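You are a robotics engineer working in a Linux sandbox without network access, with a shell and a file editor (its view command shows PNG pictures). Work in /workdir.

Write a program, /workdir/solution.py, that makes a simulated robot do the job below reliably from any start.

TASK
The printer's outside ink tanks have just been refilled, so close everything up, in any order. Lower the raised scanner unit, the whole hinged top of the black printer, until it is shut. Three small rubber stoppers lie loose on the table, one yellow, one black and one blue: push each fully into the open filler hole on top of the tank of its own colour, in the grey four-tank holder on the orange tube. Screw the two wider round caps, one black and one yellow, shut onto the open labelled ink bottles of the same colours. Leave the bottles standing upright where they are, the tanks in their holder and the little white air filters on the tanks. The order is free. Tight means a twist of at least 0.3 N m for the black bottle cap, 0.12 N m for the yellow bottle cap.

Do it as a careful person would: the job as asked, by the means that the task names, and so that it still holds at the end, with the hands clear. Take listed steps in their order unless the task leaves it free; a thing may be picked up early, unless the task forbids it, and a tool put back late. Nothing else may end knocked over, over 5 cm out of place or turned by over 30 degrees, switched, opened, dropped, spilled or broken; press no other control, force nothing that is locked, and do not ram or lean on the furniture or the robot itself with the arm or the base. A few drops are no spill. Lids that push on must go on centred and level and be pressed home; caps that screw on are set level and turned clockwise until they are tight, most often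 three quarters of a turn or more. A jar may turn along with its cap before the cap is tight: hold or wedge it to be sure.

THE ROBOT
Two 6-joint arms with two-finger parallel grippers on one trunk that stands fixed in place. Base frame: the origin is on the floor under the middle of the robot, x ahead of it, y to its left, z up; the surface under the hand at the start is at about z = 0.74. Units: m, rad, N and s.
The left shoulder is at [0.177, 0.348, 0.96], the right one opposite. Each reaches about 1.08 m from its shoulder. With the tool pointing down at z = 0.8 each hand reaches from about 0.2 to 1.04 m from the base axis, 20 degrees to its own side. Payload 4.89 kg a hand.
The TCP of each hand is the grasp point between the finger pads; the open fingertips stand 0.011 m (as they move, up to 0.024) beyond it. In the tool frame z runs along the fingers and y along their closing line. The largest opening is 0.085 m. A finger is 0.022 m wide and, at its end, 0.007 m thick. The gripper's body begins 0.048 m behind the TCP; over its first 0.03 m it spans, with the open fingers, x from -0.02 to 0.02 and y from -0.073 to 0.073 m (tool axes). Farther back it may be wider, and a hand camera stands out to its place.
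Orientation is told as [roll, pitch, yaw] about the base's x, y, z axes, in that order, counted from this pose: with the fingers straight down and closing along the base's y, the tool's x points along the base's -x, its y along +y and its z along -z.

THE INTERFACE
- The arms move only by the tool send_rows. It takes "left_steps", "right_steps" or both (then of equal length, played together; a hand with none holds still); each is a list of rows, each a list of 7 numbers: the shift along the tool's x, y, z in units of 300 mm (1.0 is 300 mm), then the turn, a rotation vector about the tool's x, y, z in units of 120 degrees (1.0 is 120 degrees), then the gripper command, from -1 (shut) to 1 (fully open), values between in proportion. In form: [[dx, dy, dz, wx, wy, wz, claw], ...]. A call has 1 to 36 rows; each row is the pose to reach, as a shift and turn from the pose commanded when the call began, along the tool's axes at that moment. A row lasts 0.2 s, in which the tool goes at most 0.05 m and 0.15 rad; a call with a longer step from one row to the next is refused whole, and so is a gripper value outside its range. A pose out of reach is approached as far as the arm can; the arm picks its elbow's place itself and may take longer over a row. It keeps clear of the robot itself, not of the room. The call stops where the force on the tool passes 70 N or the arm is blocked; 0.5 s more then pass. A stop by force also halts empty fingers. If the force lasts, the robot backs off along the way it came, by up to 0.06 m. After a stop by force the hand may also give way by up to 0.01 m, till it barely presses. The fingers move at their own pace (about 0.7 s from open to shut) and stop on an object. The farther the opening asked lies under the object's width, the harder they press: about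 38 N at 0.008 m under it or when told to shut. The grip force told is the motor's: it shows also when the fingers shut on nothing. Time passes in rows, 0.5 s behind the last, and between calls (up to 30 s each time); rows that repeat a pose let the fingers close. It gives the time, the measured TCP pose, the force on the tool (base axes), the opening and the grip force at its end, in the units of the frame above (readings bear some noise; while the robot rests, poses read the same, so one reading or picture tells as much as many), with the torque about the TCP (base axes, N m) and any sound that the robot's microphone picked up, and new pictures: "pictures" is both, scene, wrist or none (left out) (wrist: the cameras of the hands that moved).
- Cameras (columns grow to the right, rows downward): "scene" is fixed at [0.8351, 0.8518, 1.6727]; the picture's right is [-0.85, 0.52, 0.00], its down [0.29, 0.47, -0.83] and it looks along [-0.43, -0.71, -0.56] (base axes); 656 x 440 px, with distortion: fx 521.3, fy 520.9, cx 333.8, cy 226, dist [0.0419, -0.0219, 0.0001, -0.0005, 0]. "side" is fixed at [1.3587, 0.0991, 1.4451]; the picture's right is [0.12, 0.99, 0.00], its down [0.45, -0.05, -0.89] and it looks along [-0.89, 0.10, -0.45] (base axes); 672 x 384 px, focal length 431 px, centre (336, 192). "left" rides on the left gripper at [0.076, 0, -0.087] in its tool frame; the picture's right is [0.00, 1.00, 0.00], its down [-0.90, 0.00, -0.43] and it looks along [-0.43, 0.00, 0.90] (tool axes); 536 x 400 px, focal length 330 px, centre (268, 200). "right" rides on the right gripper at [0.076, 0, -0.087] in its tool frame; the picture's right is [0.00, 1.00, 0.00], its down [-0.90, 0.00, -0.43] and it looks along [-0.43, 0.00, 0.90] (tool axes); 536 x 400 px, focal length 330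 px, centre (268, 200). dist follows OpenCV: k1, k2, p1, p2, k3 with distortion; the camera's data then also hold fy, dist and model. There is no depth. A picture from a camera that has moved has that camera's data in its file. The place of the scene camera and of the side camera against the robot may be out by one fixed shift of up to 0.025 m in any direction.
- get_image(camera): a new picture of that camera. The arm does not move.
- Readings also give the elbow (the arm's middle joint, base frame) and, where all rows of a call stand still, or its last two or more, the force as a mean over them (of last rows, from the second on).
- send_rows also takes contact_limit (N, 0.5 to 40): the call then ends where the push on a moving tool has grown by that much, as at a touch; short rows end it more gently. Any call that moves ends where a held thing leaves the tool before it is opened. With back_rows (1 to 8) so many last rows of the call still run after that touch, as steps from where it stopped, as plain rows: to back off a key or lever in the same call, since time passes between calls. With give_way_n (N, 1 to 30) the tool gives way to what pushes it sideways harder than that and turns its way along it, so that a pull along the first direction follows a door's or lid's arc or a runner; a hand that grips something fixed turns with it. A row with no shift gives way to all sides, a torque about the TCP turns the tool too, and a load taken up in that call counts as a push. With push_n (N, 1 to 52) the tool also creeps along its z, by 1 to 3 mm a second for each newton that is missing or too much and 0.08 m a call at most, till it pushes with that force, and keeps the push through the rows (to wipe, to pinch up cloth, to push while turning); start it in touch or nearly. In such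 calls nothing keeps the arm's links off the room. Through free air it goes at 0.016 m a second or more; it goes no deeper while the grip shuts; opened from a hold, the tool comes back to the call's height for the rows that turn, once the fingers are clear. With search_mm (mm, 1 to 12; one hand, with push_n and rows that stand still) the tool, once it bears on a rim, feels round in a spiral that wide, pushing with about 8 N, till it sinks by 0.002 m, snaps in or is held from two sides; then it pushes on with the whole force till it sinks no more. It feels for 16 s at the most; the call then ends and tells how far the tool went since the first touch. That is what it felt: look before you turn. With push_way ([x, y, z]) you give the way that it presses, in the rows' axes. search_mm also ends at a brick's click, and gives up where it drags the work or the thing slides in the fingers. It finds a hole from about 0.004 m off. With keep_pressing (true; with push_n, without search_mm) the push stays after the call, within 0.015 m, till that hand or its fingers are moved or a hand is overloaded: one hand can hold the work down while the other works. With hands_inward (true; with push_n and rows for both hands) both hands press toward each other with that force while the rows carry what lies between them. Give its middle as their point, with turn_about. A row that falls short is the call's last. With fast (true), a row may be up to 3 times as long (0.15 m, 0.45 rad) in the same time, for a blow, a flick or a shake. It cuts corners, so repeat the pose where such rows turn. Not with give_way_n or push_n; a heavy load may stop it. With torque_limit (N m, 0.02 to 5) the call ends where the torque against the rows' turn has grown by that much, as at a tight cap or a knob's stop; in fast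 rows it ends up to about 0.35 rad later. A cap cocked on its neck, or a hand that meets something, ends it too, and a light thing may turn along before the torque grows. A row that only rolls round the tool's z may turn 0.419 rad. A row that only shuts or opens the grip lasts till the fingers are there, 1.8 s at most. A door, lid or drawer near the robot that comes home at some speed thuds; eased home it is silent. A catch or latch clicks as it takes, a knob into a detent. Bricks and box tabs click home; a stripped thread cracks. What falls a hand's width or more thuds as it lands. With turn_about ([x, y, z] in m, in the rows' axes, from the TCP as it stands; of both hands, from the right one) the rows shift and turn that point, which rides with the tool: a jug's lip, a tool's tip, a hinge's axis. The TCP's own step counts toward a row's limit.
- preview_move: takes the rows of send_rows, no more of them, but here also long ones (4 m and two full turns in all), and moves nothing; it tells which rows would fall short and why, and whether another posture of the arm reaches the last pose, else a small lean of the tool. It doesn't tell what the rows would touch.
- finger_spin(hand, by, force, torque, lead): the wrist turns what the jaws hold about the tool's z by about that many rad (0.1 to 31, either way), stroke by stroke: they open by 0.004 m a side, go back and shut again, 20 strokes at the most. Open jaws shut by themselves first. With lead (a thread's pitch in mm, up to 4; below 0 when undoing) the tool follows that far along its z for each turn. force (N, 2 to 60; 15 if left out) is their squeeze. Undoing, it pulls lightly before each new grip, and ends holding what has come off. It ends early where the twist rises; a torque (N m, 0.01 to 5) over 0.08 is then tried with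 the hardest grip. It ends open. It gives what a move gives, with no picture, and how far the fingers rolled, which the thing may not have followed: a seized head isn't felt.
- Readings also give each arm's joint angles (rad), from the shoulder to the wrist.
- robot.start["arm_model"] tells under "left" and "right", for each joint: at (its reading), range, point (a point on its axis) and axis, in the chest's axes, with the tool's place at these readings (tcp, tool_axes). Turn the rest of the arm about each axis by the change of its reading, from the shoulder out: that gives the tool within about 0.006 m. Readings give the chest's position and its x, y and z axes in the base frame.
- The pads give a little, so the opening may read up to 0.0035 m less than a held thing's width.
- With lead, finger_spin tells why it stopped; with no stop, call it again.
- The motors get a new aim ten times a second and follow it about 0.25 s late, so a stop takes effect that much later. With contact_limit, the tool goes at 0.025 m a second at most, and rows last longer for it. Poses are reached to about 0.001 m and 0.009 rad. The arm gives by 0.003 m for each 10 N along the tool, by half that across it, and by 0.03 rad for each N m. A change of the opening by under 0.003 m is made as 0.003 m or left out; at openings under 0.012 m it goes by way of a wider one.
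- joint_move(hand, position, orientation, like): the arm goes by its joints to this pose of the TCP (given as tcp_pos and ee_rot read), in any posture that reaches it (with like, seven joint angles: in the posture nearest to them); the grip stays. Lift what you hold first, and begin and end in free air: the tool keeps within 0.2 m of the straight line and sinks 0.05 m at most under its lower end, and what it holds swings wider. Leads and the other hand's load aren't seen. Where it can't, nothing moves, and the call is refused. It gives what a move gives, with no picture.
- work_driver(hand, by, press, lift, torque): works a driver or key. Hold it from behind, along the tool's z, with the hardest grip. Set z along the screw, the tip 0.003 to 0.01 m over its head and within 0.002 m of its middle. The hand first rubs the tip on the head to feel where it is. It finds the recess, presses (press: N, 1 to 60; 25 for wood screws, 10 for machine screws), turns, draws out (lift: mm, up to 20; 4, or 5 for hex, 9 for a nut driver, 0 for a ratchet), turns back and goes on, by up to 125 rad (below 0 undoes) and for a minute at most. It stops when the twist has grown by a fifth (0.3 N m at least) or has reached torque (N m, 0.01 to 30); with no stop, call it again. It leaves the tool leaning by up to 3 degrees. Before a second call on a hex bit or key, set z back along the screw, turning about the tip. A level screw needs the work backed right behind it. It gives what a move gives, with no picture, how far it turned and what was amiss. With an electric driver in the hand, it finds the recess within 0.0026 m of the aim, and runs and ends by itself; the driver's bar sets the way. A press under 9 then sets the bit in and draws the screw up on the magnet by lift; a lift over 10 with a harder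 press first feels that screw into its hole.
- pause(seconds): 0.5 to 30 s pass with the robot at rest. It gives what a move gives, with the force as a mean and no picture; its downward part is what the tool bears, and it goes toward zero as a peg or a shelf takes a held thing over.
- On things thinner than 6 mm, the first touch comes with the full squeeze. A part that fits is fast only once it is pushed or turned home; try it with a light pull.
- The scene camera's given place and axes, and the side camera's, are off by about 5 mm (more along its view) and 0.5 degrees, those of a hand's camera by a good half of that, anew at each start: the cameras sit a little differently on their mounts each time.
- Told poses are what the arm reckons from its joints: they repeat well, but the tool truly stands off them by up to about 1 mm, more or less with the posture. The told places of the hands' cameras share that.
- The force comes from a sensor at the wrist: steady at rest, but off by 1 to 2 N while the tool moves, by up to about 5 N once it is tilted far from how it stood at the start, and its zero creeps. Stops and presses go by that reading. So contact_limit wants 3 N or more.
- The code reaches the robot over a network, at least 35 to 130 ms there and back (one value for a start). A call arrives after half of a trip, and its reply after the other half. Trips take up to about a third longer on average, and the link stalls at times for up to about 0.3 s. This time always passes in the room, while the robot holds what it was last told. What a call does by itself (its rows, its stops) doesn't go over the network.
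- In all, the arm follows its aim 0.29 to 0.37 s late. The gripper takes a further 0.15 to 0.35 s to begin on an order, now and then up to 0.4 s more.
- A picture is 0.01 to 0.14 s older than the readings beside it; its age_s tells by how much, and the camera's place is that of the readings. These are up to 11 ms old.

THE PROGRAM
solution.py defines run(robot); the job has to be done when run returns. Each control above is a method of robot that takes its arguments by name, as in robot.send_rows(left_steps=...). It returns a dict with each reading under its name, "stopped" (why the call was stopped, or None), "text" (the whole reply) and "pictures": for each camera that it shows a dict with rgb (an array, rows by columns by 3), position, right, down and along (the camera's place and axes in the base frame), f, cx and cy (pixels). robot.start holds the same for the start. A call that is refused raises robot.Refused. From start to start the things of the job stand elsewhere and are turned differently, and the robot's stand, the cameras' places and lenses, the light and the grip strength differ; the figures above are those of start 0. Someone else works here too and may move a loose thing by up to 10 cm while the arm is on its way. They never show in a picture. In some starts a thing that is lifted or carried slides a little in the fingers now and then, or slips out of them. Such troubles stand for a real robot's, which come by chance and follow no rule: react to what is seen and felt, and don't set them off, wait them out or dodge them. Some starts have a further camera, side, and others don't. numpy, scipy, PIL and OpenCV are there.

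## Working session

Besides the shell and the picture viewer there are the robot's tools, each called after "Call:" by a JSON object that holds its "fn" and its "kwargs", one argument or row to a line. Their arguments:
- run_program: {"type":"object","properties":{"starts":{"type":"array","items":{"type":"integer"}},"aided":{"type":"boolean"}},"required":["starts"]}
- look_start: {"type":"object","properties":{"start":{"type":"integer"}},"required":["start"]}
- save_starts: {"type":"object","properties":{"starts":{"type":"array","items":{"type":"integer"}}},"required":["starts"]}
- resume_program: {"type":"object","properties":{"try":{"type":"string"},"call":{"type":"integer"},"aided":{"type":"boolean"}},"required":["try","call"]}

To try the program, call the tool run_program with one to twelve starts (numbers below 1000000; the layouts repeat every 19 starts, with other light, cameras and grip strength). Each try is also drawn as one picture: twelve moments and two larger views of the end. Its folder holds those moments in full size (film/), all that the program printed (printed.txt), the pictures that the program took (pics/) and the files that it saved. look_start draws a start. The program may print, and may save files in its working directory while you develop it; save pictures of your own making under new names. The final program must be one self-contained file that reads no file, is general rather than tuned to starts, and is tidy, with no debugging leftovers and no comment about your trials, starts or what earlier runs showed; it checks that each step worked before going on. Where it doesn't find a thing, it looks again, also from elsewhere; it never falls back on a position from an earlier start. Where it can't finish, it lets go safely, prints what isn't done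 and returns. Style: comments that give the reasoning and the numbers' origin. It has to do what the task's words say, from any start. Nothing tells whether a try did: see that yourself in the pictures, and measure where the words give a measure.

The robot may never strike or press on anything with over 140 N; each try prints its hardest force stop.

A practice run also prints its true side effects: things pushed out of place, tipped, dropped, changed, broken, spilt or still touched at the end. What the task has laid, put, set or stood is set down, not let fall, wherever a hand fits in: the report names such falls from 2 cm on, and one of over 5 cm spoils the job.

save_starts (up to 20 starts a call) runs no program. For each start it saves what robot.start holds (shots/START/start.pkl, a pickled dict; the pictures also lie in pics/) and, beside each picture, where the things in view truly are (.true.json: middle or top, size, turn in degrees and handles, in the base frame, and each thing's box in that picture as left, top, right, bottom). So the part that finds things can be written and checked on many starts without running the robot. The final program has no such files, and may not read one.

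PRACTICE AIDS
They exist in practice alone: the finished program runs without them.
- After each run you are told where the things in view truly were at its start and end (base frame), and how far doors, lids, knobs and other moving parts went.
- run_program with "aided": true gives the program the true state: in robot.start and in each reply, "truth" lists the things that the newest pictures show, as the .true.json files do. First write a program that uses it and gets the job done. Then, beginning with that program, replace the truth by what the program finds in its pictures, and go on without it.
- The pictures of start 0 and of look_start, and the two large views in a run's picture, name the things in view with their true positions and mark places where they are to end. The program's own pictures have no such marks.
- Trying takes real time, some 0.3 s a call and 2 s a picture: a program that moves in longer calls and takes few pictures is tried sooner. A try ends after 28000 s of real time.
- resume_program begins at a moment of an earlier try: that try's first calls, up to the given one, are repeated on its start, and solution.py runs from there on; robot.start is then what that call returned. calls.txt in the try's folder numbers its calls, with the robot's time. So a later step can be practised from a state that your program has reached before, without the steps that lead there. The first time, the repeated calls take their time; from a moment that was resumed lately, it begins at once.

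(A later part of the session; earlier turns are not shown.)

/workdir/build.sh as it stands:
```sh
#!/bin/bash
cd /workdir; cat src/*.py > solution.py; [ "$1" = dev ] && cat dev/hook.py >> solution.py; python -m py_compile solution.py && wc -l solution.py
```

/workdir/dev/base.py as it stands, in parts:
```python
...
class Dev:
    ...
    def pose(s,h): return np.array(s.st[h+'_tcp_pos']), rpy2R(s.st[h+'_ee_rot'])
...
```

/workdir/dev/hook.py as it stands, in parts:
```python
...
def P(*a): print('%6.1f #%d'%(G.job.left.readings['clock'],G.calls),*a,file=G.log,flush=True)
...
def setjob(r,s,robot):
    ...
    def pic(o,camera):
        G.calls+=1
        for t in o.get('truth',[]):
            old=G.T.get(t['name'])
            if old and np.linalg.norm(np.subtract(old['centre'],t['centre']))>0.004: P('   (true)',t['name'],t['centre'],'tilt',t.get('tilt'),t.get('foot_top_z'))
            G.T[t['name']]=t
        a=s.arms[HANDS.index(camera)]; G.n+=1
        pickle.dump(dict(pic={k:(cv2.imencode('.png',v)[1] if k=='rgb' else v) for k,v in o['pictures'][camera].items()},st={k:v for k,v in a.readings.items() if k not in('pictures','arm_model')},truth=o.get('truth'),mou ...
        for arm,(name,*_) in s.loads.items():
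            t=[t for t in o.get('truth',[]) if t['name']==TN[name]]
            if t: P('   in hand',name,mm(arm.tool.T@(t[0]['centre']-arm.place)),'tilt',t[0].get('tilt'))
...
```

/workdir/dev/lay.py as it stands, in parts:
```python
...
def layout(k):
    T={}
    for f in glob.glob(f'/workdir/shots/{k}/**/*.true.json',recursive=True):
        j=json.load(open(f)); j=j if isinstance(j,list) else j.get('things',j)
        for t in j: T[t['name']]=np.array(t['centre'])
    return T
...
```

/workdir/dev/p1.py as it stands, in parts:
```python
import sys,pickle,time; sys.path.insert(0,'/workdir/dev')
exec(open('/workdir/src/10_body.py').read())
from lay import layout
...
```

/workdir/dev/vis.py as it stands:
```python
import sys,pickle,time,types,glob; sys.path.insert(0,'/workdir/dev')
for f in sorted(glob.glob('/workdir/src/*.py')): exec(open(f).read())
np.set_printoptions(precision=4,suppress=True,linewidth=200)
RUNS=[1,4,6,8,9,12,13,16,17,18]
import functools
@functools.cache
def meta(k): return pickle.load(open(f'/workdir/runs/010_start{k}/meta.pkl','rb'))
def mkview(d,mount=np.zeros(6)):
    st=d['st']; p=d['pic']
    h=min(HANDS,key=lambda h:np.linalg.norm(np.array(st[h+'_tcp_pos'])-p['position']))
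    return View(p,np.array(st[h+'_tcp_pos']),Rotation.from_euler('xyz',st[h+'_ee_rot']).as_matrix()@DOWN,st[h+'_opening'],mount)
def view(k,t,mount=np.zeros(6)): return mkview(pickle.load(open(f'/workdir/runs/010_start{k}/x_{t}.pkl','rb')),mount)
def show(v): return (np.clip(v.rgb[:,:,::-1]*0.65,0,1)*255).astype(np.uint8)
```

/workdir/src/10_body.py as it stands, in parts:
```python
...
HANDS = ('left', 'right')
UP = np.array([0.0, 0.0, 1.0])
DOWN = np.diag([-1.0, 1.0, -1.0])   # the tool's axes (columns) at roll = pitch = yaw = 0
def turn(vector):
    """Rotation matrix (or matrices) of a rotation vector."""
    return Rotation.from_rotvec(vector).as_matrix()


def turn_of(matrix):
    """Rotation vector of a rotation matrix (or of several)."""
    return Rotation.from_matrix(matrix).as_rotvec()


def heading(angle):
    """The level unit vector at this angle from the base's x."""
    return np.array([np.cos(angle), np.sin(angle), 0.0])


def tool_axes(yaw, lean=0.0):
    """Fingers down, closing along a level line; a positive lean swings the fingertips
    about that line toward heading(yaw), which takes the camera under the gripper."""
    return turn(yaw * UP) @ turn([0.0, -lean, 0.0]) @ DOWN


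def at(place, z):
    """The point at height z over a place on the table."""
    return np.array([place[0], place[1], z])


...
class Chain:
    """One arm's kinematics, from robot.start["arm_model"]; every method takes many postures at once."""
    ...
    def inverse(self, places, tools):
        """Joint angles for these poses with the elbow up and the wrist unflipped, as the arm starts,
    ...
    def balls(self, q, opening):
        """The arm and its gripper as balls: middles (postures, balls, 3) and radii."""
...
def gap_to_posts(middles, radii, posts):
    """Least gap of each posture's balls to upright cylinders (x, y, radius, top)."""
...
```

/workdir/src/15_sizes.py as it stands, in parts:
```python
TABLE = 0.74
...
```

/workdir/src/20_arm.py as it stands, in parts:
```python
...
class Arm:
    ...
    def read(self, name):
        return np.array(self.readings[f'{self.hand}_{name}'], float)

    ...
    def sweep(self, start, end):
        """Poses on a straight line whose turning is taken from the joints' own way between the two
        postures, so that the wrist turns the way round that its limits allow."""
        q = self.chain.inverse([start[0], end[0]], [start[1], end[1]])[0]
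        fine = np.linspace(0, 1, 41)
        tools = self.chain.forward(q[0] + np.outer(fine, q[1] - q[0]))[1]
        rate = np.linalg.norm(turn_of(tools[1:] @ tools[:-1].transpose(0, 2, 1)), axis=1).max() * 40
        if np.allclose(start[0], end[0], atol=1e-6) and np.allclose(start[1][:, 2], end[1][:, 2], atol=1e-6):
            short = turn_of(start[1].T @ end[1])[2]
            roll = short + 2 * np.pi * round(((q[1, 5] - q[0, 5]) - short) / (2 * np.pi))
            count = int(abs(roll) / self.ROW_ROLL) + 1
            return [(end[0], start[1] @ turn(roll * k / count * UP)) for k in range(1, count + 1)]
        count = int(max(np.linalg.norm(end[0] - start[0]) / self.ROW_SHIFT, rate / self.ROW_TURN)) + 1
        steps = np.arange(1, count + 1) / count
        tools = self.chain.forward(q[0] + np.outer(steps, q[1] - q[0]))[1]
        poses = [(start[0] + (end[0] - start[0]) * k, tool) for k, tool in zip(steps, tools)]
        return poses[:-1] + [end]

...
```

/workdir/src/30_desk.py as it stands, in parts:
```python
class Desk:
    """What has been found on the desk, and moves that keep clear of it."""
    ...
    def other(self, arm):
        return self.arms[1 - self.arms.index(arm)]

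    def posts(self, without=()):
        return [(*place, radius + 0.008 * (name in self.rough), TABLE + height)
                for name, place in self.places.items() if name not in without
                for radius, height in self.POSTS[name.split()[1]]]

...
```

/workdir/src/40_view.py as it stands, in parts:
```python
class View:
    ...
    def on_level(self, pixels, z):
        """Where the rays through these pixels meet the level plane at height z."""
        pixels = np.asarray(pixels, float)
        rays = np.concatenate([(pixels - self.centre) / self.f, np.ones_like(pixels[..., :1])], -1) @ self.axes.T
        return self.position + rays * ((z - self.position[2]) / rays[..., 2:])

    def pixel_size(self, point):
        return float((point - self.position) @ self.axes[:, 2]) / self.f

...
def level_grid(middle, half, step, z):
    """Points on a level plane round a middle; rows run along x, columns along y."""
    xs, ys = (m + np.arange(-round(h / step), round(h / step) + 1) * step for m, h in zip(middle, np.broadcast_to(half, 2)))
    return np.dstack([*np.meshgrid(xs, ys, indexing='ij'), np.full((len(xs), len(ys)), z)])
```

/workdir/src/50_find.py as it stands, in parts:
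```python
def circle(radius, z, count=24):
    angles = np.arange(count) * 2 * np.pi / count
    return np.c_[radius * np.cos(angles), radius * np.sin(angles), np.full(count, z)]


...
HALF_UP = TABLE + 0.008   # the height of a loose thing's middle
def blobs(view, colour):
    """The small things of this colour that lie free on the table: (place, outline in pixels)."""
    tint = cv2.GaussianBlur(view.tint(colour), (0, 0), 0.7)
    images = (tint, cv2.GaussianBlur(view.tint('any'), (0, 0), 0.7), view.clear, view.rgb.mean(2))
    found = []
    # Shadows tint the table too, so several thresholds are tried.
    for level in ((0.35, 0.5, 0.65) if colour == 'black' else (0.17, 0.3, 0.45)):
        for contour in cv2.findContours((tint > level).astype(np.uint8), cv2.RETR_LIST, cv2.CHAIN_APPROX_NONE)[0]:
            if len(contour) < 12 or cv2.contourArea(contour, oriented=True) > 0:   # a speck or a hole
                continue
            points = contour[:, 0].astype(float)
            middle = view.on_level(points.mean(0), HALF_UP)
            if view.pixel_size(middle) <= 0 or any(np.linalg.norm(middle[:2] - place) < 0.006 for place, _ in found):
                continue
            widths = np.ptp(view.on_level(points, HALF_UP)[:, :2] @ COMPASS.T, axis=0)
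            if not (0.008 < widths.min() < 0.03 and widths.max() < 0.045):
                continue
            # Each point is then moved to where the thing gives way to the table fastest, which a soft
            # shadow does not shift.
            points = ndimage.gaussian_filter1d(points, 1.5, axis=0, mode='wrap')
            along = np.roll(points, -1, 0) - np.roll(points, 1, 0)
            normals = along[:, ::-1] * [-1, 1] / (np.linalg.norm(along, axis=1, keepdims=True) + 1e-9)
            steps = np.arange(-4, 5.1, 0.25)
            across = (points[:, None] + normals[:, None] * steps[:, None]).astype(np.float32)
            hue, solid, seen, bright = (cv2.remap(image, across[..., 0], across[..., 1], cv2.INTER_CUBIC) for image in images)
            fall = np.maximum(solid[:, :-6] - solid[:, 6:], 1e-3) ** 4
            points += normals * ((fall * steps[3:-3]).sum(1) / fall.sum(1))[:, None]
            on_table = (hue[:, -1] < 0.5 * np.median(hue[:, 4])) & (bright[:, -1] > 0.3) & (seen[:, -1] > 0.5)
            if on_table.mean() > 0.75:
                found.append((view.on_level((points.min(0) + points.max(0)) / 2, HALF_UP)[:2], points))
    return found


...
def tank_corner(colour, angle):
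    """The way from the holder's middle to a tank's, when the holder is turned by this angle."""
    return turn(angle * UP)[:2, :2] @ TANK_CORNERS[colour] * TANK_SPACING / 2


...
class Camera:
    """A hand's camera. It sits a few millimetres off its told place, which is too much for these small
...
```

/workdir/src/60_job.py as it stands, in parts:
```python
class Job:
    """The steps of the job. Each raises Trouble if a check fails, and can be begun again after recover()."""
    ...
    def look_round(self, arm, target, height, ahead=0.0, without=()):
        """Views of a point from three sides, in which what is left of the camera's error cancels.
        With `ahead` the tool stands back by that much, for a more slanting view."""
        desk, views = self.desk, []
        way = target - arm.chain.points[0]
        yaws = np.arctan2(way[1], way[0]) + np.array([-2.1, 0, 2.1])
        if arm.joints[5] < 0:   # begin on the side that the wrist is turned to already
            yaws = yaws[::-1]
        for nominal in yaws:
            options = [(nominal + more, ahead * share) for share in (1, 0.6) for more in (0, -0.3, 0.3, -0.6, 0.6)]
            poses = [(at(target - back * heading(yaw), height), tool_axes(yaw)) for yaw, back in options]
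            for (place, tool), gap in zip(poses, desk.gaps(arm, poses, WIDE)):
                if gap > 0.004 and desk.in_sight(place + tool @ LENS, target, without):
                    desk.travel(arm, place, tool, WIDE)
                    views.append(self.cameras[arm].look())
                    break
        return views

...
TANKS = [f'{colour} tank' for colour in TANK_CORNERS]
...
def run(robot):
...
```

```bash
cd /workdir; head -90 runs/016_start0/log.txt | cut -c1-230; tail -12 runs/016_start0/log.txt | cut -c1-200
```

```text
  15.5 #10 survey {'cyan tank': [-1.8, -4.3], 'black bottle': [-1.0, -3.0], 'yellow bottle': [-1.0, -2.0], 'black cap': [0.3282, -0.2315], 'black stopper': [-2.2, -1.7], 'yellow cap': [0.3079, 0.1495], 'yellow stopper': [-2.3, -1.
  15.5 #10 PLUG cyan
  22.7 #13    (true) air filter [0.519, -0.018, 0.83] tilt 0 [0.822, 0.838]
  22.7 #13    (true) air filter [0.541, -0.042, 0.83] tilt 0 [0.822, 0.838]
  22.7 #13    (true) air filter [0.541, -0.018, 0.83] tilt 0 [0.822, 0.838]
  22.7 #13 TROUBLE the left hand has no free way to [ 0.328 -0.052  0.9  ]
  22.7 #13 RECOVER
  26.2 #16    (true) air filter [0.519, -0.018, 0.83] tilt 0 [0.822, 0.838]
  26.2 #16    (true) air filter [0.519, -0.042, 0.83] tilt 0 [0.822, 0.838]
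  26.2 #16    (true) air filter [0.541, -0.018, 0.83] tilt 0 [0.822, 0.838]
  26.2 #16    (true) air filter [0.541, -0.042, 0.83] tilt 0 [0.822, 0.838]
  33.9 #21    (true) air filter [0.519, -0.018, 0.83] tilt 0 [0.822, 0.838]
  33.9 #21    (true) air filter [0.519, -0.042, 0.83] tilt 0 [0.822, 0.838]
  33.9 #21    (true) air filter [0.541, -0.018, 0.83] tilt 0 [0.822, 0.838]
  33.9 #21    (true) air filter [0.541, -0.042, 0.83] tilt 0 [0.822, 0.838]
  36.1 #23 survey {'cyan tank': [-1.8, -2.3], 'black bottle': [-1.0, -1.0], 'yellow bottle': [-1.0, 0.0], 'black cap': [-1.1, -1.1], 'black stopper': [-1.9, -0.9], 'yellow cap': [-1.4, 0.3], 'yellow stopper': [-1.8, -0.8], 'cyan s
  36.1 #23 PLUG black
  44.1 #26    (true) air filter [0.519, -0.042, 0.83] tilt 0 [0.822, 0.838]
  44.1 #26    (true) air filter [0.519, -0.018, 0.83] tilt 0 [0.822, 0.838]
  44.1 #26    (true) air filter [0.541, -0.042, 0.83] tilt 0 [0.822, 0.838]
  44.1 #26    (true) air filter [0.541, -0.018, 0.83] tilt 0 [0.822, 0.838]
  45.6 #28    (true) air filter [0.519, -0.042, 0.83] tilt 0 [0.822, 0.838]
  45.6 #28    (true) air filter [0.519, -0.018, 0.83] tilt 0 [0.822, 0.838]
  45.6 #28    (true) air filter [0.541, -0.042, 0.83] tilt 0 [0.822, 0.838]
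  45.6 #28    (true) air filter [0.541, -0.018, 0.83] tilt 0 [0.822, 0.838]
  46.6 #30    (true) air filter [0.519, -0.042, 0.83] tilt 0 [0.822, 0.838]
  46.6 #30    (true) air filter [0.519, -0.018, 0.83] tilt 0 [0.822, 0.838]
  46.6 #30    (true) air filter [0.541, -0.042, 0.83] tilt 0 [0.822, 0.838]
  46.6 #30    (true) air filter [0.541, -0.018, 0.83] tilt 0 [0.822, 0.838]
  47.9 #31 TROUBLE the left hand did not get to [ 0.458 -0.109  0.9  ]: None
  47.9 #31 RECOVER
  63.8 #41 survey {'cyan tank': [-1.8, -4.3], 'black bottle': [-1.0, -3.0], 'yellow bottle': [-1.0, -2.0], 'black cap': [-0.8, -2.7], 'black stopper': [-2.1, -2.3], 'yellow cap': [-2.1, -0.5], 'yellow stopper': [-1.7, -0.8], 'cyan
  63.8 #41 PLUG yellow
  70.3 #44    (true) air filter [0.519, -0.018, 0.83] tilt 0 [0.822, 0.838]
  70.3 #44 TROUBLE the left hand has no free way to [0.368 0.019 0.9  ]
  70.3 #44 RECOVER
  83.2 #54 survey {'cyan tank': [-1.8, -4.3], 'black bottle': [-1.0, -3.0], 'yellow bottle': [-1.0, 0.0], 'black cap': [-1.8, -1.3], 'black stopper': [-2.2, -1.6], 'yellow cap': [-2.1, -0.2], 'yellow stopper': [-2.4, -1.0], 'cyan 
  83.2 #54 CAP black
  90.0 #56    (true) air filter [0.519, -0.042, 0.83] tilt 0 [0.822, 0.838]
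  90.0 #56    (true) air filter [0.541, -0.042, 0.83] tilt 0 [0.822, 0.838]
  90.0 #56    (true) air filter [0.519, -0.018, 0.83] tilt 0 [0.822, 0.838]
  90.0 #56    (true) air filter [0.541, -0.018, 0.83] tilt 0 [0.822, 0.838]
  92.2 #58    (true) air filter [0.519, -0.042, 0.83] tilt 0 [0.822, 0.838]
  92.2 #58    (true) air filter [0.541, -0.042, 0.83] tilt 0 [0.822, 0.838]
  92.2 #58    (true) air filter [0.519, -0.018, 0.83] tilt 0 [0.822, 0.838]
  92.2 #58    (true) air filter [0.541, -0.018, 0.83] tilt 0 [0.822, 0.838]
  94.4 #60    (true) air filter [0.519, -0.042, 0.83] tilt 0 [0.822, 0.838]
  94.4 #60    (true) air filter [0.541, -0.042, 0.83] tilt 0 [0.822, 0.838]
  94.4 #60    (true) air filter [0.519, -0.018, 0.83] tilt 0 [0.822, 0.838]
  94.4 #60    (true) air filter [0.541, -0.018, 0.83] tilt 0 [0.822, 0.838]
  94.4 #60   fit 3 miss 1.99 shift [3.5, -0.6]
  94.4 #60 TROUBLE what was taken for the black cap has another shape
  94.4 #60 RECOVER
 102.0 #64    (true) air filter [0.519, -0.018, 0.83] tilt 0 [0.822, 0.838]
 102.0 #64    (true) air filter [0.519, -0.042, 0.83] tilt 0 [0.822, 0.838]
 102.0 #64    (true) air filter [0.541, -0.018, 0.83] tilt 0 [0.822, 0.838]
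 102.0 #64    (true) air filter [0.541, -0.042, 0.83] tilt 0 [0.822, 0.838]
 109.9 #69    (true) air filter [0.519, -0.018, 0.83] tilt 0 [0.822, 0.838]
 109.9 #69    (true) air filter [0.519, -0.042, 0.83] tilt 0 [0.822, 0.838]
 109.9 #69    (true) air filter [0.541, -0.018, 0.83] tilt 0 [0.822, 0.838]
 109.9 #69    (true) air filter [0.541, -0.042, 0.83] tilt 0 [0.822, 0.838]
 112.0 #71 survey {'cyan tank': [-1.8, -2.3], 'black bottle': [-3.0, -3.0], 'yellow bottle': [1.0, -4.0], 'black cap': [-1.2, -1.0], 'black stopper': [-2.0, -0.7], 'yellow cap': [-1.3, 0.5], 'yellow stopper': [-1.7, -0.7], 'cyan s
 112.0 #71 CAP yellow
 119.3 #74    (true) air filter [0.519, -0.018, 0.83] tilt 0 [0.822, 0.838]
 119.3 #74    (true) air filter [0.519, -0.042, 0.83] tilt 0 [0.822, 0.838]
 119.3 #74    (true) air filter [0.541, -0.018, 0.83] tilt 0 [0.822, 0.838]
 119.3 #74    (true) air filter [0.541, -0.042, 0.83] tilt 0 [0.822, 0.838]
 119.3 #74 TROUBLE the left hand has no free way to [0.309 0.15  0.9  ]
 119.3 #74 RECOVER
 132.2 #84 survey {'cyan tank': [-1.8, -4.3], 'black bottle': [-3.0, -3.0], 'yellow bottle': [-1.0, -2.0], 'black cap': [-1.0, -2.4], 'black stopper': [-2.2, -2.3], 'yellow cap': [-2.1, -0.5], 'yellow stopper': [-2.2, -0.2], 'cyan
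 132.2 #84 SHUT_SCANNER
 138.1 #87   plate None
 140.3 #89   plate [0.8122 0.2456 1.0873]
 154.7 #92      l {'contact_limit': 12} [0.765  0.2478 0.9652] yaw 0.01 F [1.3 1.8 1.5] Tz -0.14 op 0.0 stopped in row 30 (left hand): the force on the tool changed heard: thud
 159.4 #94 PLUG cyan
 165.1 #96    (true) scanner unit [0.919, 0.239, 0.91] tilt None None
 165.1 #96    (true) ink tube [0.574, 0.108, 0.826] tilt None None
 165.1 #96 TROUBLE the left hand has no free way to [ 0.328 -0.051  0.9  ]
 165.1 #96 RECOVER
 181.2 #106 survey {'cyan tank': [-1.8, -4.3], 'black bottle': [-1.0, -3.0], 'yellow bottle': [-1.0, -2.0], 'black cap': [-1.7, -1.5], 'black stopper': [-2.1, -1.9], 'yellow cap': [-2.2, -0.5], 'yellow stopper': [-2.4, -1.4], 'cya
 181.2 #106 PLUG black
 188.6 #109    (true) air filter [0.519, -0.042, 0.83] tilt 0 [0.822, 0.838]
 188.6 #109    (true) air filter [0.519, -0.018, 0.83] tilt 0 [0.822, 0.838]
 188.6 #109    (true) air filter [0.541, -0.042, 0.83] tilt 0 [0.822, 0.838]
 188.6 #109    (true) air filter [0.541, -0.018, 0.83] tilt 0 [0.822, 0.838]
 190.2 #111    (true) air filter [0.519, -0.042, 0.83] tilt 0 [0.822, 0.838]
 190.2 #111    (true) air filter [0.519, -0.018, 0.83] tilt 0 [0.822, 0.838]
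 190.2 #111    (true) air filter [0.541, -0.042, 0.83] tilt 0 [0.822, 0.838]
 190.2 #111    (true) air filter [0.541, -0.018, 0.83] tilt 0 [0.822, 0.838]
 191.1 #113    (true) air filter [0.519, -0.042, 0.83] tilt 0 [0.822, 0.838]
 528.7 #324    (true) air filter [0.519, -0.042, 0.83] tilt 0 [0.822, 0.838]
 528.7 #324    (true) air filter [0.541, -0.018, 0.83] tilt 0 [0.822, 0.838]
 528.7 #324    (true) air filter [0.541, -0.042, 0.83] tilt 0 [0.822, 0.838]
 530.9 #326 survey {'cyan tank': [-1.8, -0.3], 'black bottle': [-1.0, -1.0], 'yellow bottle': [-2.0, 1.0], 'black cap': [-1.3, 0.8], 'black stopper': [-1.8, 0.7], 'yellow stopper': [-1.8, 0.9], 'cyan 
 530.9 #326 CAP yellow
 538.1 #329    (true) air filter [0.519, -0.018, 0.83] tilt 0 [0.822, 0.838]
 538.1 #329    (true) air filter [0.541, -0.018, 0.83] tilt 0 [0.822, 0.838]
 538.1 #329    (true) air filter [0.519, -0.042, 0.83] tilt 0 [0.822, 0.838]
 538.1 #329    (true) air filter [0.541, -0.042, 0.83] tilt 0 [0.822, 0.838]
 538.1 #329 TROUBLE the left hand has no free way to [0.43  0.142 0.96 ]
 538.1 #329 RECOVER
 541.5 #330 end; real 930 s, cpu 40 s, 125 pictures
```

```bash
cd /workdir; cat > dev/q.py <<'E'
exec(open('/workdir/dev/vis.py').read())
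s=pickle.load(open('shots/0/start.pkl','rb'))
for h in HANDS:
    c=Chain(s,h); print(c.axes[5]@c.tool[:,2],c.axes[0])
    for y in (-2,-1,0,1): print(y,c.inverse([0.33,-0.05,0.9],tool_axes(y)))
def load(run,n):
    d=pickle.load(open(f'/workdir/runs/{run}/x_%03d.pkl'%n,'rb')); d['pic']['rgb']=cv2.imdecode(d['pic']['rgb'],1); return d
ims=[]
for n in (56,58,60):
    d=load('016_start0',n); v=mkview(d); im=show(v).copy(); print(d['st']['right_tcp_pos'],d['st']['right_ee_rot'],d['st']['right_joint angles'],d['pic']['position'],d['pic'].get('age_s'))
    for p,o in blobs(v,'black'):
        print(p)
        for u in o: cv2.circle(im,(int(u[0]),int(u[1])),0,(0,0,255))
    ims.append(im)
cv2.imwrite('v/a.png',np.hstack(ims))
for n in (26,28,30): d=load('016_start0',n); print(d['st']['left_tcp_pos'],d['st']['left_ee_rot'],d['st']['left_joint angles'])
E
python dev/q.py; grep -v "(true)" runs/016_start0/log.txt | sed -n '/^ 2[0-9][0-9]/p' | cut -c1-200 | head -60
```

```text
-0.9999999999999388 [ 0.  0. -1.]
-2 (array([[ 0.7995,  0.2548,  1.9403,  2.195 ,  1.5708, -1.2003]]), array([0.9221]))
-1 (array([[ 0.7995,  0.2547,  1.9404,  2.1951,  1.5708, -0.2003]]), array([0.9219]))
0 (array([[0.7996, 0.2547, 1.9405, 2.1951, 1.5708, 0.7998]]), array([0.9219]))
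1 (array([[0.7997, 0.2548, 1.9403, 2.1951, 1.5708, 1.7999]]), array([0.922]))
0.9999999999993411 [0. 0. 1.]
-2 (array([[0.6433, 0.0696, 2.1662, 2.2358, 1.5709, 2.6431]]), array([0.4113]))
-1 (array([[0.6434, 0.0696, 2.1662, 2.2358, 1.5709, 1.6432]]), array([0.6962]))
0 (array([[0.6435, 0.0696, 2.1662, 2.2358, 1.5709, 0.6433]]), array([0.6961]))
1 (array([[ 0.6435,  0.0695,  2.1664,  2.2358,  1.5709, -0.3567]]), array([0.696]))
[0.3279, -0.2307, 0.9] [0.003, -0.003, 2.712] [0.194, -0.288, 0.0, 2.47, 2.176, 1.571, -2.517] [ 0.3975 -0.2618  0.9877] 0.04
[ 0.3352 -0.0567]
[ 0.3905 -0.1106]
[ 0.3332 -0.2313]
[ 0.4667 -0.1124]
[0.328, -0.2308, 0.9] [-0.002, -0.002, 0.613] [0.194, -0.291, 0.0, 2.473, 2.185, 1.571, -0.417] [ 0.2651 -0.274   0.9879] 0.039
[ 0.3898 -0.1132]
[ 0.3344 -0.2346]
[0.328, -0.2308, 0.9] [0.002, 0.0, -1.487] [0.194, -0.291, 0.0, 2.473, 2.185, 1.571, 1.681] [ 0.3212 -0.154   0.9883] 0.015
[ 0.3294 -0.2319]
[0.387, -0.111, 0.9005] [0.0, 0.002, 1.08] [0.801, 0.422, 0.0, 1.698, 2.122, 1.571, 1.883]
[0.3882, -0.1104, 0.9008] [-0.002, 0.002, 2.267] [0.801, 0.424, 0.0, 1.698, 2.124, 1.571, 3.067]
[0.3888, -0.1097, 0.9007] [-0.001, 0.002, 2.264] [0.799, 0.422, 0.0, 1.7, 2.124, 1.571, 3.063]
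 209.4 #124 survey {'cyan tank': [-1.8, -2.3], 'black bottle': [-3.0, -1.0], 'yellow bottle': [-1.0, 0.0], 'black cap': [-1.2, -1.1], 'black stopper': [-2.0, -0.6], 'yellow cap': [-1.5, 0.4], 'yellow 
 209.4 #124 PLUG yellow
 216.7 #127 TROUBLE the left hand has no free way to [0.368 0.019 0.9  ]
 216.7 #127 RECOVER
 229.5 #137 survey {'cyan tank': [-1.8, -4.3], 'black bottle': [-3.0, -3.0], 'yellow bottle': [-1.0, -2.0], 'black cap': [-0.9, -2.5], 'black stopper': [-2.2, -2.4], 'yellow cap': [-2.2, -0.7], 'yello
 229.5 #137 CAP black
 240.6 #143   fit 3 miss 1.93 shift [2.6, 0.8]
 240.6 #143 TROUBLE what was taken for the black cap has another shape
 240.6 #143 RECOVER
 257.1 #154 survey {'cyan tank': [-1.8, -4.3], 'black bottle': [-1.0, -3.0], 'yellow bottle': [-1.0, 0.0], 'black cap': [-1.7, -1.4], 'black stopper': [-2.1, -1.6], 'yellow cap': [-2.3, -0.3], 'yellow
 257.1 #154 CAP yellow
 268.9 #160   fit 3 miss 0.32 shift [2.8, 1.5]
 268.9 #160 measured right yellow cap [0.3105, 0.1512] err [0.5, 1.2] tab 8 mount [0.3, 1.7, -1.5, -2.1, 0.5, -0.5]
 275.2 #166   neck 3 0.75 [1.2, 1.3]
 275.2 #166 bottle right yellow bottle [0.4312, 0.1393] err [0.2, 1.3]
 275.2 #166 PICK right yellow cap
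 280.8 #168   fit 1 miss 0.62 shift [-0.0, 0.0]
 283.6 #170      r {'contact_limit': 7} [0.3108 0.1512 0.7676] yaw 0.00 F [-0.3 -0.5 -0.5] Tz 0.0 op 0.0357 
 284.9 #171      grip r 0 -> 0.0235 [0.3108 0.1512 0.7676] [-0.4 -0.6 -0.3]
 288.6 #174    in hand yellow cap [0.9, -0.1, 20.1] tilt 0
 288.6 #174   neck 1 0.86 [-0.0, 0.9]
 292.2 #177      r {'contact_limit': 6} [0.431  0.1397 0.8813] yaw 0.85 F [ 0.  -0.3  0.2] Tz 0.01 op 0.0235 stopped in row 1 (right hand): the force on the tool changed
 293.4 #178      r {'push_n': 6} [0.4315 0.1405 0.8811] yaw 0.85 F [-1.1 -2.   6.5] Tz 0.01 op 0.0235 
 296.7 #179      r {'push_n': 6} [0.4318 0.14   0.8802] yaw -0.85 F [0.4 0.1 5.1] Tz 0.02 op 0.0235 
 298.4 #180      grip r 0.036 -> 0.0363 [0.4319 0.14   0.8802] [-0.3  0.  -0.6]
 299.2 #181 TIGHTEN right yellow
```

View /workdir/v/a.png

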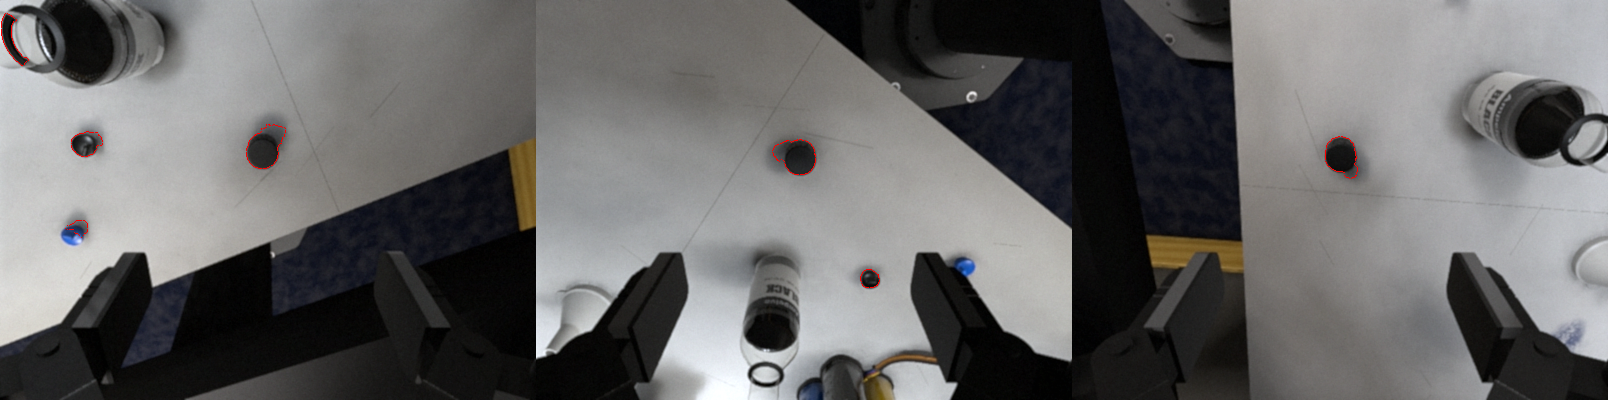

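```bash
cd /workdir; python - <<'E'
s=open('src/20_arm.py').read()
s=s.replace("((q[1, 5] - q[0, 5]) - short)","((q[1, 5] - q[0, 5]) * self.chain.roll_sign - short)")
open('src/20_arm.py','w').write(s)
s=open('src/10_body.py').read()
s=s.replace(""".as_matrix()

    def forward""",""".as_matrix()
        self.roll_sign = np.sign(self.axes[5] @ self.tool[:, 2])   # the arms are mirror images

    def forward""")
open('src/10_body.py','w').write(s)
s=open('src/60_job.py').read()
s=s.replace("if arm.joints[5] < 0:","if arm.joints[5] * arm.chain.roll_sign < 0:")
open('src/60_job.py','w').write(s)
s=open('src/50_find.py').read()
s=s.replace("""            if view.pixel_size(middle) <= 0 or any(np.linalg.norm(middle[:2] - place) < 0.006 for place, _ in found):
                continue
""","""            if view.pixel_size(middle) <= 0:
                continue
""")
s=s.replace("""            fall = np.maximum(solid[:, :-6] - solid[:, 6:], 1e-3) ** 4
            points += normals * ((fall * steps[3:-3]).sum(1) / fall.sum(1))[:, None]
""","""            fall = np.maximum(solid[:, :-6] - solid[:, 6:], 1e-3)
            points += normals * ((fall ** 4 * steps[3:-3]).sum(1) / (fall ** 4).sum(1))[:, None]
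            sharpness = np.sqrt(fall.max(1)).mean() ** 2
""")
s=s.replace("""            if on_table.mean() > 0.75:
                found.append((view.on_level((points.min(0) + points.max(0)) / 2, HALF_UP)[:2], points))
    return found
""","""            if on_table.mean() > 0.75 and sharpness > SHARP:
                found.append((sharpness, view.on_level((points.min(0) + points.max(0)) / 2, HALF_UP)[:2], points))
    kept = []
    for _, place, points in sorted(found, key=lambda blob: -blob[0]):
        if all(np.linalg.norm(place - other) > 0.012 for other, _ in kept):
            kept.append((place, points))
    return kept
SHARP=0.1
""")
s=s.replace("(0.35, 0.5, 0.65) if","(0.35, 0.5, 0.62, 0.72) if")
open('src/50_find.py','w').write(s)
s=open('dev/hook.py').read()
s=s.replace("if old and np","if old and 'filter' not in t['name'] and np")
open('dev/hook.py','w').write(s)
E
cat >> dev/vis.py <<'E'
def load(run,n):
    d=pickle.load(open(f'/workdir/runs/{run}/x_%03d.pkl'%n,'rb')); d['pic']['rgb']=cv2.imdecode(d['pic']['rgb'],1); return d
def lview(run,n): d=load(run,n); return mkview(d,d['mount'])
E
cat > dev/mock.py <<'E'
exec(open('/workdir/dev/vis.py').read())
from lay import layout
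class Refused(Exception): pass
class Mock:
    Refused=Refused
    def __init__(s,k,seed=None):
        s.start=pickle.load(open(f'/workdir/shots/{k}/start.pkl','rb')); T=layout(k); c=s.c=T['cyan tank stopper'][:2]+[0.2,0.02]
        s.P={n+' stopper':T[n+' tank stopper'][:2] for n in ('black','yellow','cyan')}; s.P['black cap']=c+[-0.2,-0.2]; s.P['yellow cap']=c+[-0.22,0.18]
        s.A={'cyan stopper':-0.785,'black stopper':-2.356,'yellow stopper':2.356}
        s.B={n+' bottle':T[n+' ink bottle'][:2] for n in ('black','yellow')}
        if seed is not None:
            g=np.random.default_rng(seed)
            for n in s.P:
                for i in range(100):
                    p=s.P[n]+heading(g.uniform(0,6.28))[:2]*g.uniform(0.02,0.1)
                    if p[0]>c[0]-0.30 and np.abs(p-c).max()>0.075 and all(np.linalg.norm(p-b)>0.045 for b in s.B.values()) and all(np.linalg.norm(p-o)>0.035 for m,o in s.P.items() if m!=n): s.P[n]=p; break
                if n in s.A: s.A[n]=g.uniform(-3.14,3.14)
        s.ch={h:Chain(s.start,h) for h in HANDS}; s.rd={k:v for k,v in s.start.items() if k!='pictures'}; s.held={h:None for h in HANDS}; s.t=0; s.pics=0; s.turned={}; s.notes=[]; s.done=set()
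        s.pose={h:(np.array(s.rd[h+'_tcp_pos']),Rotation.from_euler('xyz',s.rd[h+'_ee_rot']).as_matrix()@DOWN) for h in HANDS}; s.q={h:np.array(s.rd[h+'_joint angles'])[Chain.USED] for h in HANDS}
    def send_rows(s,left_steps=None,right_steps=None,**k):
        h='left' if left_steps else 'right'; rows=np.array(left_steps or right_steps); p0,R0=s.pose[h]; stopped=None
        ps=p0+rows[:,:3]*0.3@R0.T; Rs=R0@turn(rows[:,3:6]*np.radians(120))
        dp=np.linalg.norm(np.diff(np.r_[[p0],ps],axis=0),axis=1); dR=turn_of(np.r_[[R0],Rs[:-1]].transpose(0,2,1)@Rs)
        pure=(dp<1e-5)&(np.abs(dR[:,:2]).max(1)<1e-4)
        if len(rows)>36 or dp.max()>0.05 or (np.linalg.norm(dR,axis=1)>np.where(pure,0.419,0.15)).any(): raise Refused(f'step {dp.max()} {np.linalg.norm(dR,axis=1).max()}')
        s.t+=0.6+(max(0.2*len(rows),dp.sum()/0.025) if 'contact_limit' in k else 0.2*len(rows))
        held=s.held[h]; p,R=ps[-1].copy(),Rs[-1]
        if 'contact_limit' in k:
            floor=0
            near_t=np.abs(p[:2]-s.c).max()<0.04; near_b=any(np.linalg.norm(p[:2]-b)<0.003 for b in s.B.values())
            if p[0]>s.c[0]+0.15: floor=0.965
            elif held and held[0] in s.P: floor=0.8503 if near_t else 0.8805 if near_b else held[1]
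            elif near_t: floor=0.8565
            if p[2]<floor: p[2]=floor; stopped='force'
        q,room=s.ch[h].inverse(ps,Rs); jump=np.abs(np.diff(np.r_[[s.q[h]],q],axis=0)).max()
        if room.min()<0 or jump>0.6: s.notes.append(f'{h} room {room.min():.2f} jump {jump:.2f} to {p.round(2)}')
        s.q[h]=q[-1]; s.pose[h]=(p,R); op=(rows[-1,6]+1)/2*0.085; tz=0
        if held and op>held[2]+0.002:
            n=held[0]; s.held[h]=None
            if n in s.P:
                s.P[n]=(p+R@held[3])[:2]; d=R@held[4]; s.A[n]=np.arctan2(d[1],d[0])
                if p[2]>0.82: del s.P[n]
        elif not held and op<0.001:
            for n,x in list(s.P.items())+list(s.B.items()):
                if np.linalg.norm(x-p[:2])<0.008 and p[2]<(0.78 if n in s.P else 0.885):
                    w=0.0235 if 'cap' in n or p[2]>0.86 else 0.0405 if 'bottle' in n else 0.0037 if np.linalg.norm(x-p[:2])>0.003 else 0.0175
                    s.held[h]=(n,p[2],w,R.T@(at(x,p[2])-p),R.T@heading(s.A.get(n,0)))
        elif held and held[0] in s.B and p[2]>0.86:
            s.turned[held[0]]=s.turned.get(held[0],0)+dR[:,2].sum(); tz=max(0,s.turned[held[0]]-2.9)*1.4
            if 'torque_limit' in k and tz>0: R=R@turn(-tz/1.4*UP); s.pose[h]=(p,R); s.turned[held[0]]=2.9; tz=0; stopped='torque'; s.q[h]=s.ch[h].inverse(p,R)[0][0]
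        if s.held[h]: op=s.held[h][2]
        q=s.q[h]; s.rd.update({h+'_tcp_pos':p,h+'_ee_rot':Rotation.from_matrix(R@DOWN).as_euler('xyz'),h+'_opening':op,h+'_joint angles':[*q[:2],0,*q[2:]],h+'_wrist_torque':[0,0,tz],'stopped':stopped,'text':'','clock':s.t})
        return dict(s.rd)
def look(c): M.pics+=1; return c.arm
Camera.look=look
def fit(c,si,kind,place,angle=None):
    n=min(M.P,key=lambda n:np.linalg.norm(M.P[n]-place)); c.trained=True
    if angle is None and len(si)<3: M.notes.append(f'{n}: {len(si)} views')
    return 0.0003,M.P[n].copy(),M.A.get(n,0)
Camera.fit=fit
find_holder=lambda v:(0.6,M.c+0.002,0.0)
bottle_places=lambda v,c:[M.B[c+' bottle']+0.002]
loose_things=lambda v,c:[(n.split()[1],p+0.002) for n,p in M.P.items() if n.startswith(c)]
def bare_spots(v):
    g=level_grid((0.42,0),(0.16,0.3),0.01,0)[...,:2].reshape(-1,2); return g[(g[:,0]>M.c[0]-0.29)&(g[:,0]<M.c[0]-0.12)]
outline_near=lambda *a:1
def find_hole(v,c,*a):
    if len(v)==2 and c=='black': M.notes.append('tanks 2 views')
    return 0.6,M.c+tank_corner(c,0)
def find_neck(v,near,*a):
    if len(v)==2: M.notes.append('neck 2 views')
    return 0.7,min(M.B.values(),key=lambda b:np.linalg.norm(b-near))
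find_name_plate=lambda v:at(M.c+(0.284,0.275),1.087) if len(v)>1 else None
_ma=Job.move_aside
def ma(s,n,*a): M.notes.append('aside '+n); return _ma(s,n,*a)
Job.move_aside=ma
if __name__=='__main__':
    ks=eval(sys.argv[1]); seed=int(sys.argv[2]) if len(sys.argv)>2 else None
    for k in ks:
        M=Mock(k,None if seed is None else seed*100+k); t0=time.time(); print(k,end=': ')
        _p=print; out=[]; print=lambda *a:out.append(' '.join(map(str,a))); run(M); print=_p
        print('t %.0f pics %d cpu %.0f'%(M.t,M.pics,time.time()-t0),list(dict.fromkeys(out)),list(dict.fromkeys(M.notes)),flush=True)
E
export OMP_NUM_THREADS=1 OPENBLAS_NUM_THREADS=1; (python dev/mock.py "range(0,19,2)" > /tmp/a.txt 2>&1 &  python dev/mock.py "range(1,19,2)" > /tmp/b.txt 2>&1; wait); cat /tmp/a.txt /tmp/b.txt | cut -c1-600
```

```text
0: t 372 pics 49 cpu 3 ['All done.'] []
2: t 505 pics 112 cpu 7 ['the blue stopper: there is no room over the cyan tank', 'the black cap: the left hand cannot get to [ 0.385 -0.451  0.817]', 'Not done: the blue stopper, the black cap'] ['aside yellow stopper', 'left room -1.00 jump 0.32 to [0.92 0.2  1.33]', 'left room -0.03 jump 0.32 to [0.92 0.2  1.15]']
4: t 468 pics 102 cpu 6 ['the blue stopper: there is no room over the cyan tank', 'the black cap: the left hand cannot get to [ 0.395 -0.426  0.817]', 'Not done: the blue stopper, the black cap'] []
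6: t 452 pics 77 cpu 3 ['the blue stopper: there is no room over the cyan tank', 'Not done: the blue stopper'] ['left room -1.00 jump 0.32 to [0.92 0.2  1.33]', 'left room -0.04 jump 0.32 to [0.92 0.2  1.15]']
8: t 437 pics 66 cpu 4 ['All done.'] ['aside black stopper', 'aside yellow stopper']
10: t 365 pics 70 cpu 5 ['the black cap: the left hand cannot get to [ 0.425 -0.287  0.817]', 'Not done: the black cap'] []
12: t 367 pics 90 cpu 6 ['the black cap: the black bottle is not where it was seen', 'the yellow cap: the right hand cannot get to [0.504 0.355 0.817]', 'Not done: the black cap, the yellow cap'] ['left room -1.00 jump 0.34 to [0.97 0.19 1.33]', 'left room -1.00 jump 0.23 to [0.97 0.19 1.15]']
14: t 453 pics 77 cpu 3 ['the blue stopper: there is no room over the cyan tank', 'Not done: the blue stopper'] ['left room -1.00 jump 0.32 to [0.92 0.2  1.33]', 'left room -0.03 jump 0.32 to [0.92 0.2  1.15]']
16: t 276 pics 49 cpu 2 ['the black cap: the right hand has no free way to [ 0.28  -0.546  1.24 ]', 'the yellow cap: the right hand cannot get to [ 0.28  -0.546  1.24 ]', 'the scanner unit: the right hand cannot get to [ 0.28  -0.546  1.24 ]', 'the black cap: the right hand cannot get to [ 0.28  -0.546  1.24 ]', 'Not done: the black cap, the yellow cap, the scanner unit'] ['aside yellow stopper']
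18: t 474 pics 102 cpu 6 ['the blue stopper: there is no room over the cyan tank', 'the black cap: the left hand cannot get to [ 0.325 -0.263  0.817]', 'Not done: the blue stopper, the black cap'] []
1: t 718 pics 102 cpu 7 ['the blue stopper: there is no room over the cyan tank', 'the yellow cap: the left hand has no free way to [0.28  0.546 1.24 ]', 'the yellow cap: the yellow cap binds before it is down', 'while clearing the hands: the left hand cannot get to [0.28  0.546 1.24 ]', 'Not done: the blue stopper, the yellow cap'] []
3: t 474 pics 122 cpu 8 ['the blue stopper: there is no room over the cyan tank', 'the black cap: the left hand cannot get to [ 0.345 -0.34   0.817]', 'the yellow cap: the right hand has no free way to [0.361 0.354 0.96 ]', 'Not done: the blue stopper, the black cap, the yellow cap'] []
5: t 364 pics 70 cpu 6 ['the black cap: the left hand cannot get to [ 0.334 -0.305  0.817]', 'Not done: the black cap'] ['left room -1.00 jump 0.58 to [0.92 0.29 1.33]']
7: t 366 pics 70 cpu 5 ['the black cap: the left hand cannot get to [ 0.403 -0.36   0.817]', 'Not done: the black cap'] ['left room -1.00 jump 0.28 to [0.97 0.3  1.33]', 'left room -1.00 jump 0.27 to [0.97 0.3  1.15]']
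9: t 466 pics 102 cpu 5 ['the blue stopper: there is no room over the cyan tank', 'the black cap: the left hand cannot get to [ 0.374 -0.395  0.817]', 'Not done: the blue stopper, the black cap'] ['left room -1.00 jump 0.32 to [0.92 0.2  1.33]', 'left room -0.04 jump 0.32 to [0.92 0.2  1.15]']
11: t 379 pics 70 cpu 5 ['the yellow cap: the right hand cannot get to [0.374 0.357 0.817]', 'Not done: the yellow cap'] ['left room -1.00 jump 0.32 to [0.92 0.25 1.33]']
13: t 502 pics 112 cpu 5 ['the blue stopper: there is no room over the cyan tank', 'the black cap: the left hand cannot get to [ 0.412 -0.326  0.817]', 'Not done: the blue stopper, the black cap'] ['aside yellow stopper', 'left room -1.00 jump 0.32 to [0.92 0.2  1.33]', 'left room -0.03 jump 0.32 to [0.92 0.2  1.15]']
15: t 467 pics 102 cpu 5 ['the blue stopper: there is no room over the cyan tank', 'the black cap: the left hand cannot get to [ 0.48  -0.35   0.817]', 'Not done: the blue stopper, the black cap'] ['left room -1.00 jump 0.32 to [0.92 0.2  1.33]', 'left room -0.03 jump 0.32 to [0.92 0.2  1.15]']
17: t 389 pics 77 cpu 5 ['the black cap: the left hand cannot get to [ 0.348 -0.274  0.817]', 'Not done: the black cap'] ['aside yellow cap']
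```

```bash
cd /workdir; cat > dev/why.py <<'E'
import sys
src=open('/workdir/dev/mock.py').read().split("if __name__")[0]; exec(src)
_g=Desk.gaps
def why(d,arm,pose,opening,without=()):
    q,room=arm.chain.inverse([pose[0]],[pose[1]]); m,r=arm.chain.balls(q,opening); m=m[0]; ob,orad=d.other(arm).balls()
    gb=np.linalg.norm(m[:,None]-ob,axis=2)-r[:,None]-orad; i=np.unravel_index(gb.argmin(),gb.shape)
    bk=np.max([d.holder[0]+0.07-m[:,0],m[:,2]-TABLE-0.47,0.135-np.linalg.norm(m[:,:2]-d.holder,axis=1)],0)-r
    po=[gap_to_posts(m[j][None,None],r[j:j+1],d.posts(without))[0] for j in range(len(r))]
    print('   why',arm.hand,pose[0].round(3),'q',q[0].round(2),'room %.2f'%room[0],'other %.3f'%gb.min(),i,m[i[0]].round(2),'back %.3f'%bk.min(),bk.argmin(),(m[bk.argmin()]-at(d.holder,0)).round(3),'posts %.3f'%min(po),np.argmin(po),'floor %.3f'%((m[:,2]-r).min()-TABLE))
_t=Desk.travel
def travel(d,arm,place,tool,opening=None,without=()):
    try: _t(d,arm,place,tool,opening,without)
    except Trouble as e:
        print(e); why(d,arm,(arm.aim_place,arm.aim_tool),arm.opening,without); why(d,arm,(np.array(place),tool),opening or arm.opening,without); raise SystemExit
Desk.travel=travel
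_r=Desk.room_above
def ra(d,arm,poses,opening,without):
    r=_r(d,arm,poses,opening,without)
    if without is TANKS and r.max()<0.002:
        for p in poses: why(d,arm,p,opening,without); why(d,arm,(p[0]+0.15*UP,p[1]),opening,without)
        raise SystemExit
    return r
Desk.room_above=ra
for k in eval(sys.argv[1]):
    M=Mock(k,int(sys.argv[2])*100+k if len(sys.argv)>2 else None); print(k)
    try: run(M)
    except SystemExit: pass
E
python dev/why.py "[2,10,12,16,11]"
```

```text
2
   why left [ 0.605 -0.105  0.85 ] q [0.59 0.76 1.27 2.03 1.57 1.37] room 1.02 other 0.211 (np.int64(7), np.int64(7)) [0.23 0.14 1.27] back 0.001 21 [0.024 0.153 1.092] posts 0.144 76 floor 0.086
   why left [ 0.605 -0.105  1.   ] q [0.59 0.65 1.06 1.71 1.57 1.37] room 0.81 other 0.214 (np.int64(7), np.int64(7)) [0.2  0.16 1.3 ] back 0.001 21 [0.024 0.153 1.242] posts 0.217 62 floor 0.160
   why left [ 0.605 -0.105  0.85 ] q [ 0.59  0.76  1.27  2.03  1.57 -1.77] room 1.02 other 0.211 (np.int64(7), np.int64(7)) [0.23 0.14 1.27] back 0.001 21 [0.024 0.153 1.092] posts 0.144 47 floor 0.086
   why left [ 0.605 -0.105  1.   ] q [ 0.59  0.65  1.06  1.71  1.57 -1.77] room 0.81 other 0.213 (np.int64(7), np.int64(7)) [0.2  0.16 1.3 ] back 0.001 21 [0.024 0.153 1.242] posts 0.217 33 floor 0.160
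10
the left hand cannot get to [ 0.425 -0.287  0.817]
   why left [0.28  0.546 1.24 ] q [-1.08 -0.59  1.72  1.12  1.57 -1.08] room 1.06 other 0.170 (np.int64(7), np.int64(7)) [0.07 0.15 1.31] back 0.262 78 [-0.209  0.585  1.339] posts 0.153 0 floor 0.160
   why left [ 0.425 -0.287  0.817] q [1.2  1.08 1.14 2.27 2.67 1.52] room 0.22 other -0.013 (np.int64(26), np.int64(0)) [ 0.21 -0.28  0.91] back 0.145 33 [-0.079 -0.289  0.818] posts 0.031 33 floor 0.023
12
the black cap: the black bottle is not where it was seen
the right hand cannot get to [0.504 0.355 0.817]
   why right [ 0.28  -0.546  1.24 ] q [-1.08 -0.59  1.72  1.12  1.57 -1.08] room 1.06 other 0.170 (np.int64(7), np.int64(7)) [ 0.07 -0.14  1.31] back 0.364 54 [-0.311 -0.477  1.339] posts 0.163 0 floor 0.160
   why right [0.504 0.355 0.817] q [1.14 1.32 0.65 2.13 2.66 1.39] room 0.23 other -0.031 (np.int64(25), np.int64(0)) [0.24 0.33 0.92] back 0.168 57 [-0.102  0.465  0.818] posts 0.031 57 floor 0.023
16
the right hand has no free way to [ 0.28  -0.546  1.24 ]
   why right [ 0.518 -0.302  1.   ] q [-0.04 -0.03  1.97  1.94  1.57  0.67] room 0.89 other 0.044 (np.int64(0), np.int64(25)) [ 0.06 -0.28  0.96] back 0.126 71 [-0.068 -0.185  1.075] posts 0.109 33 floor 0.160
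   why right [ 0.28  -0.546  1.24 ] q [-1.08 -0.59  1.72  1.12  1.57 -1.08] room 1.06 other 0.016 (np.int64(0), np.int64(24)) [ 0.18 -0.35  0.96] back 0.362 54 [-0.309 -0.475  1.339] posts 0.279 0 floor 0.160
11
the right hand cannot get to [0.374 0.357 0.817]
   why right [ 0.28  -0.546  1.24 ] q [-1.08 -0.59  1.72  1.12  1.57 -1.08] room 1.06 other 0.170 (np.int64(7), np.int64(7)) [ 0.07 -0.14  1.31] back 0.312 54 [-0.259 -0.525  1.339] posts 0.252 0 floor 0.160
   why right [0.374 0.357 0.817] q [1.27 1.15 1.13 2.81 2.59 0.98] room 0.30 other -0.028 (np.int64(32), np.int64(0)) [0.22 0.36 0.89] back 0.259 33 [-0.193  0.348  0.818] posts 0.031 57 floor 0.023
```

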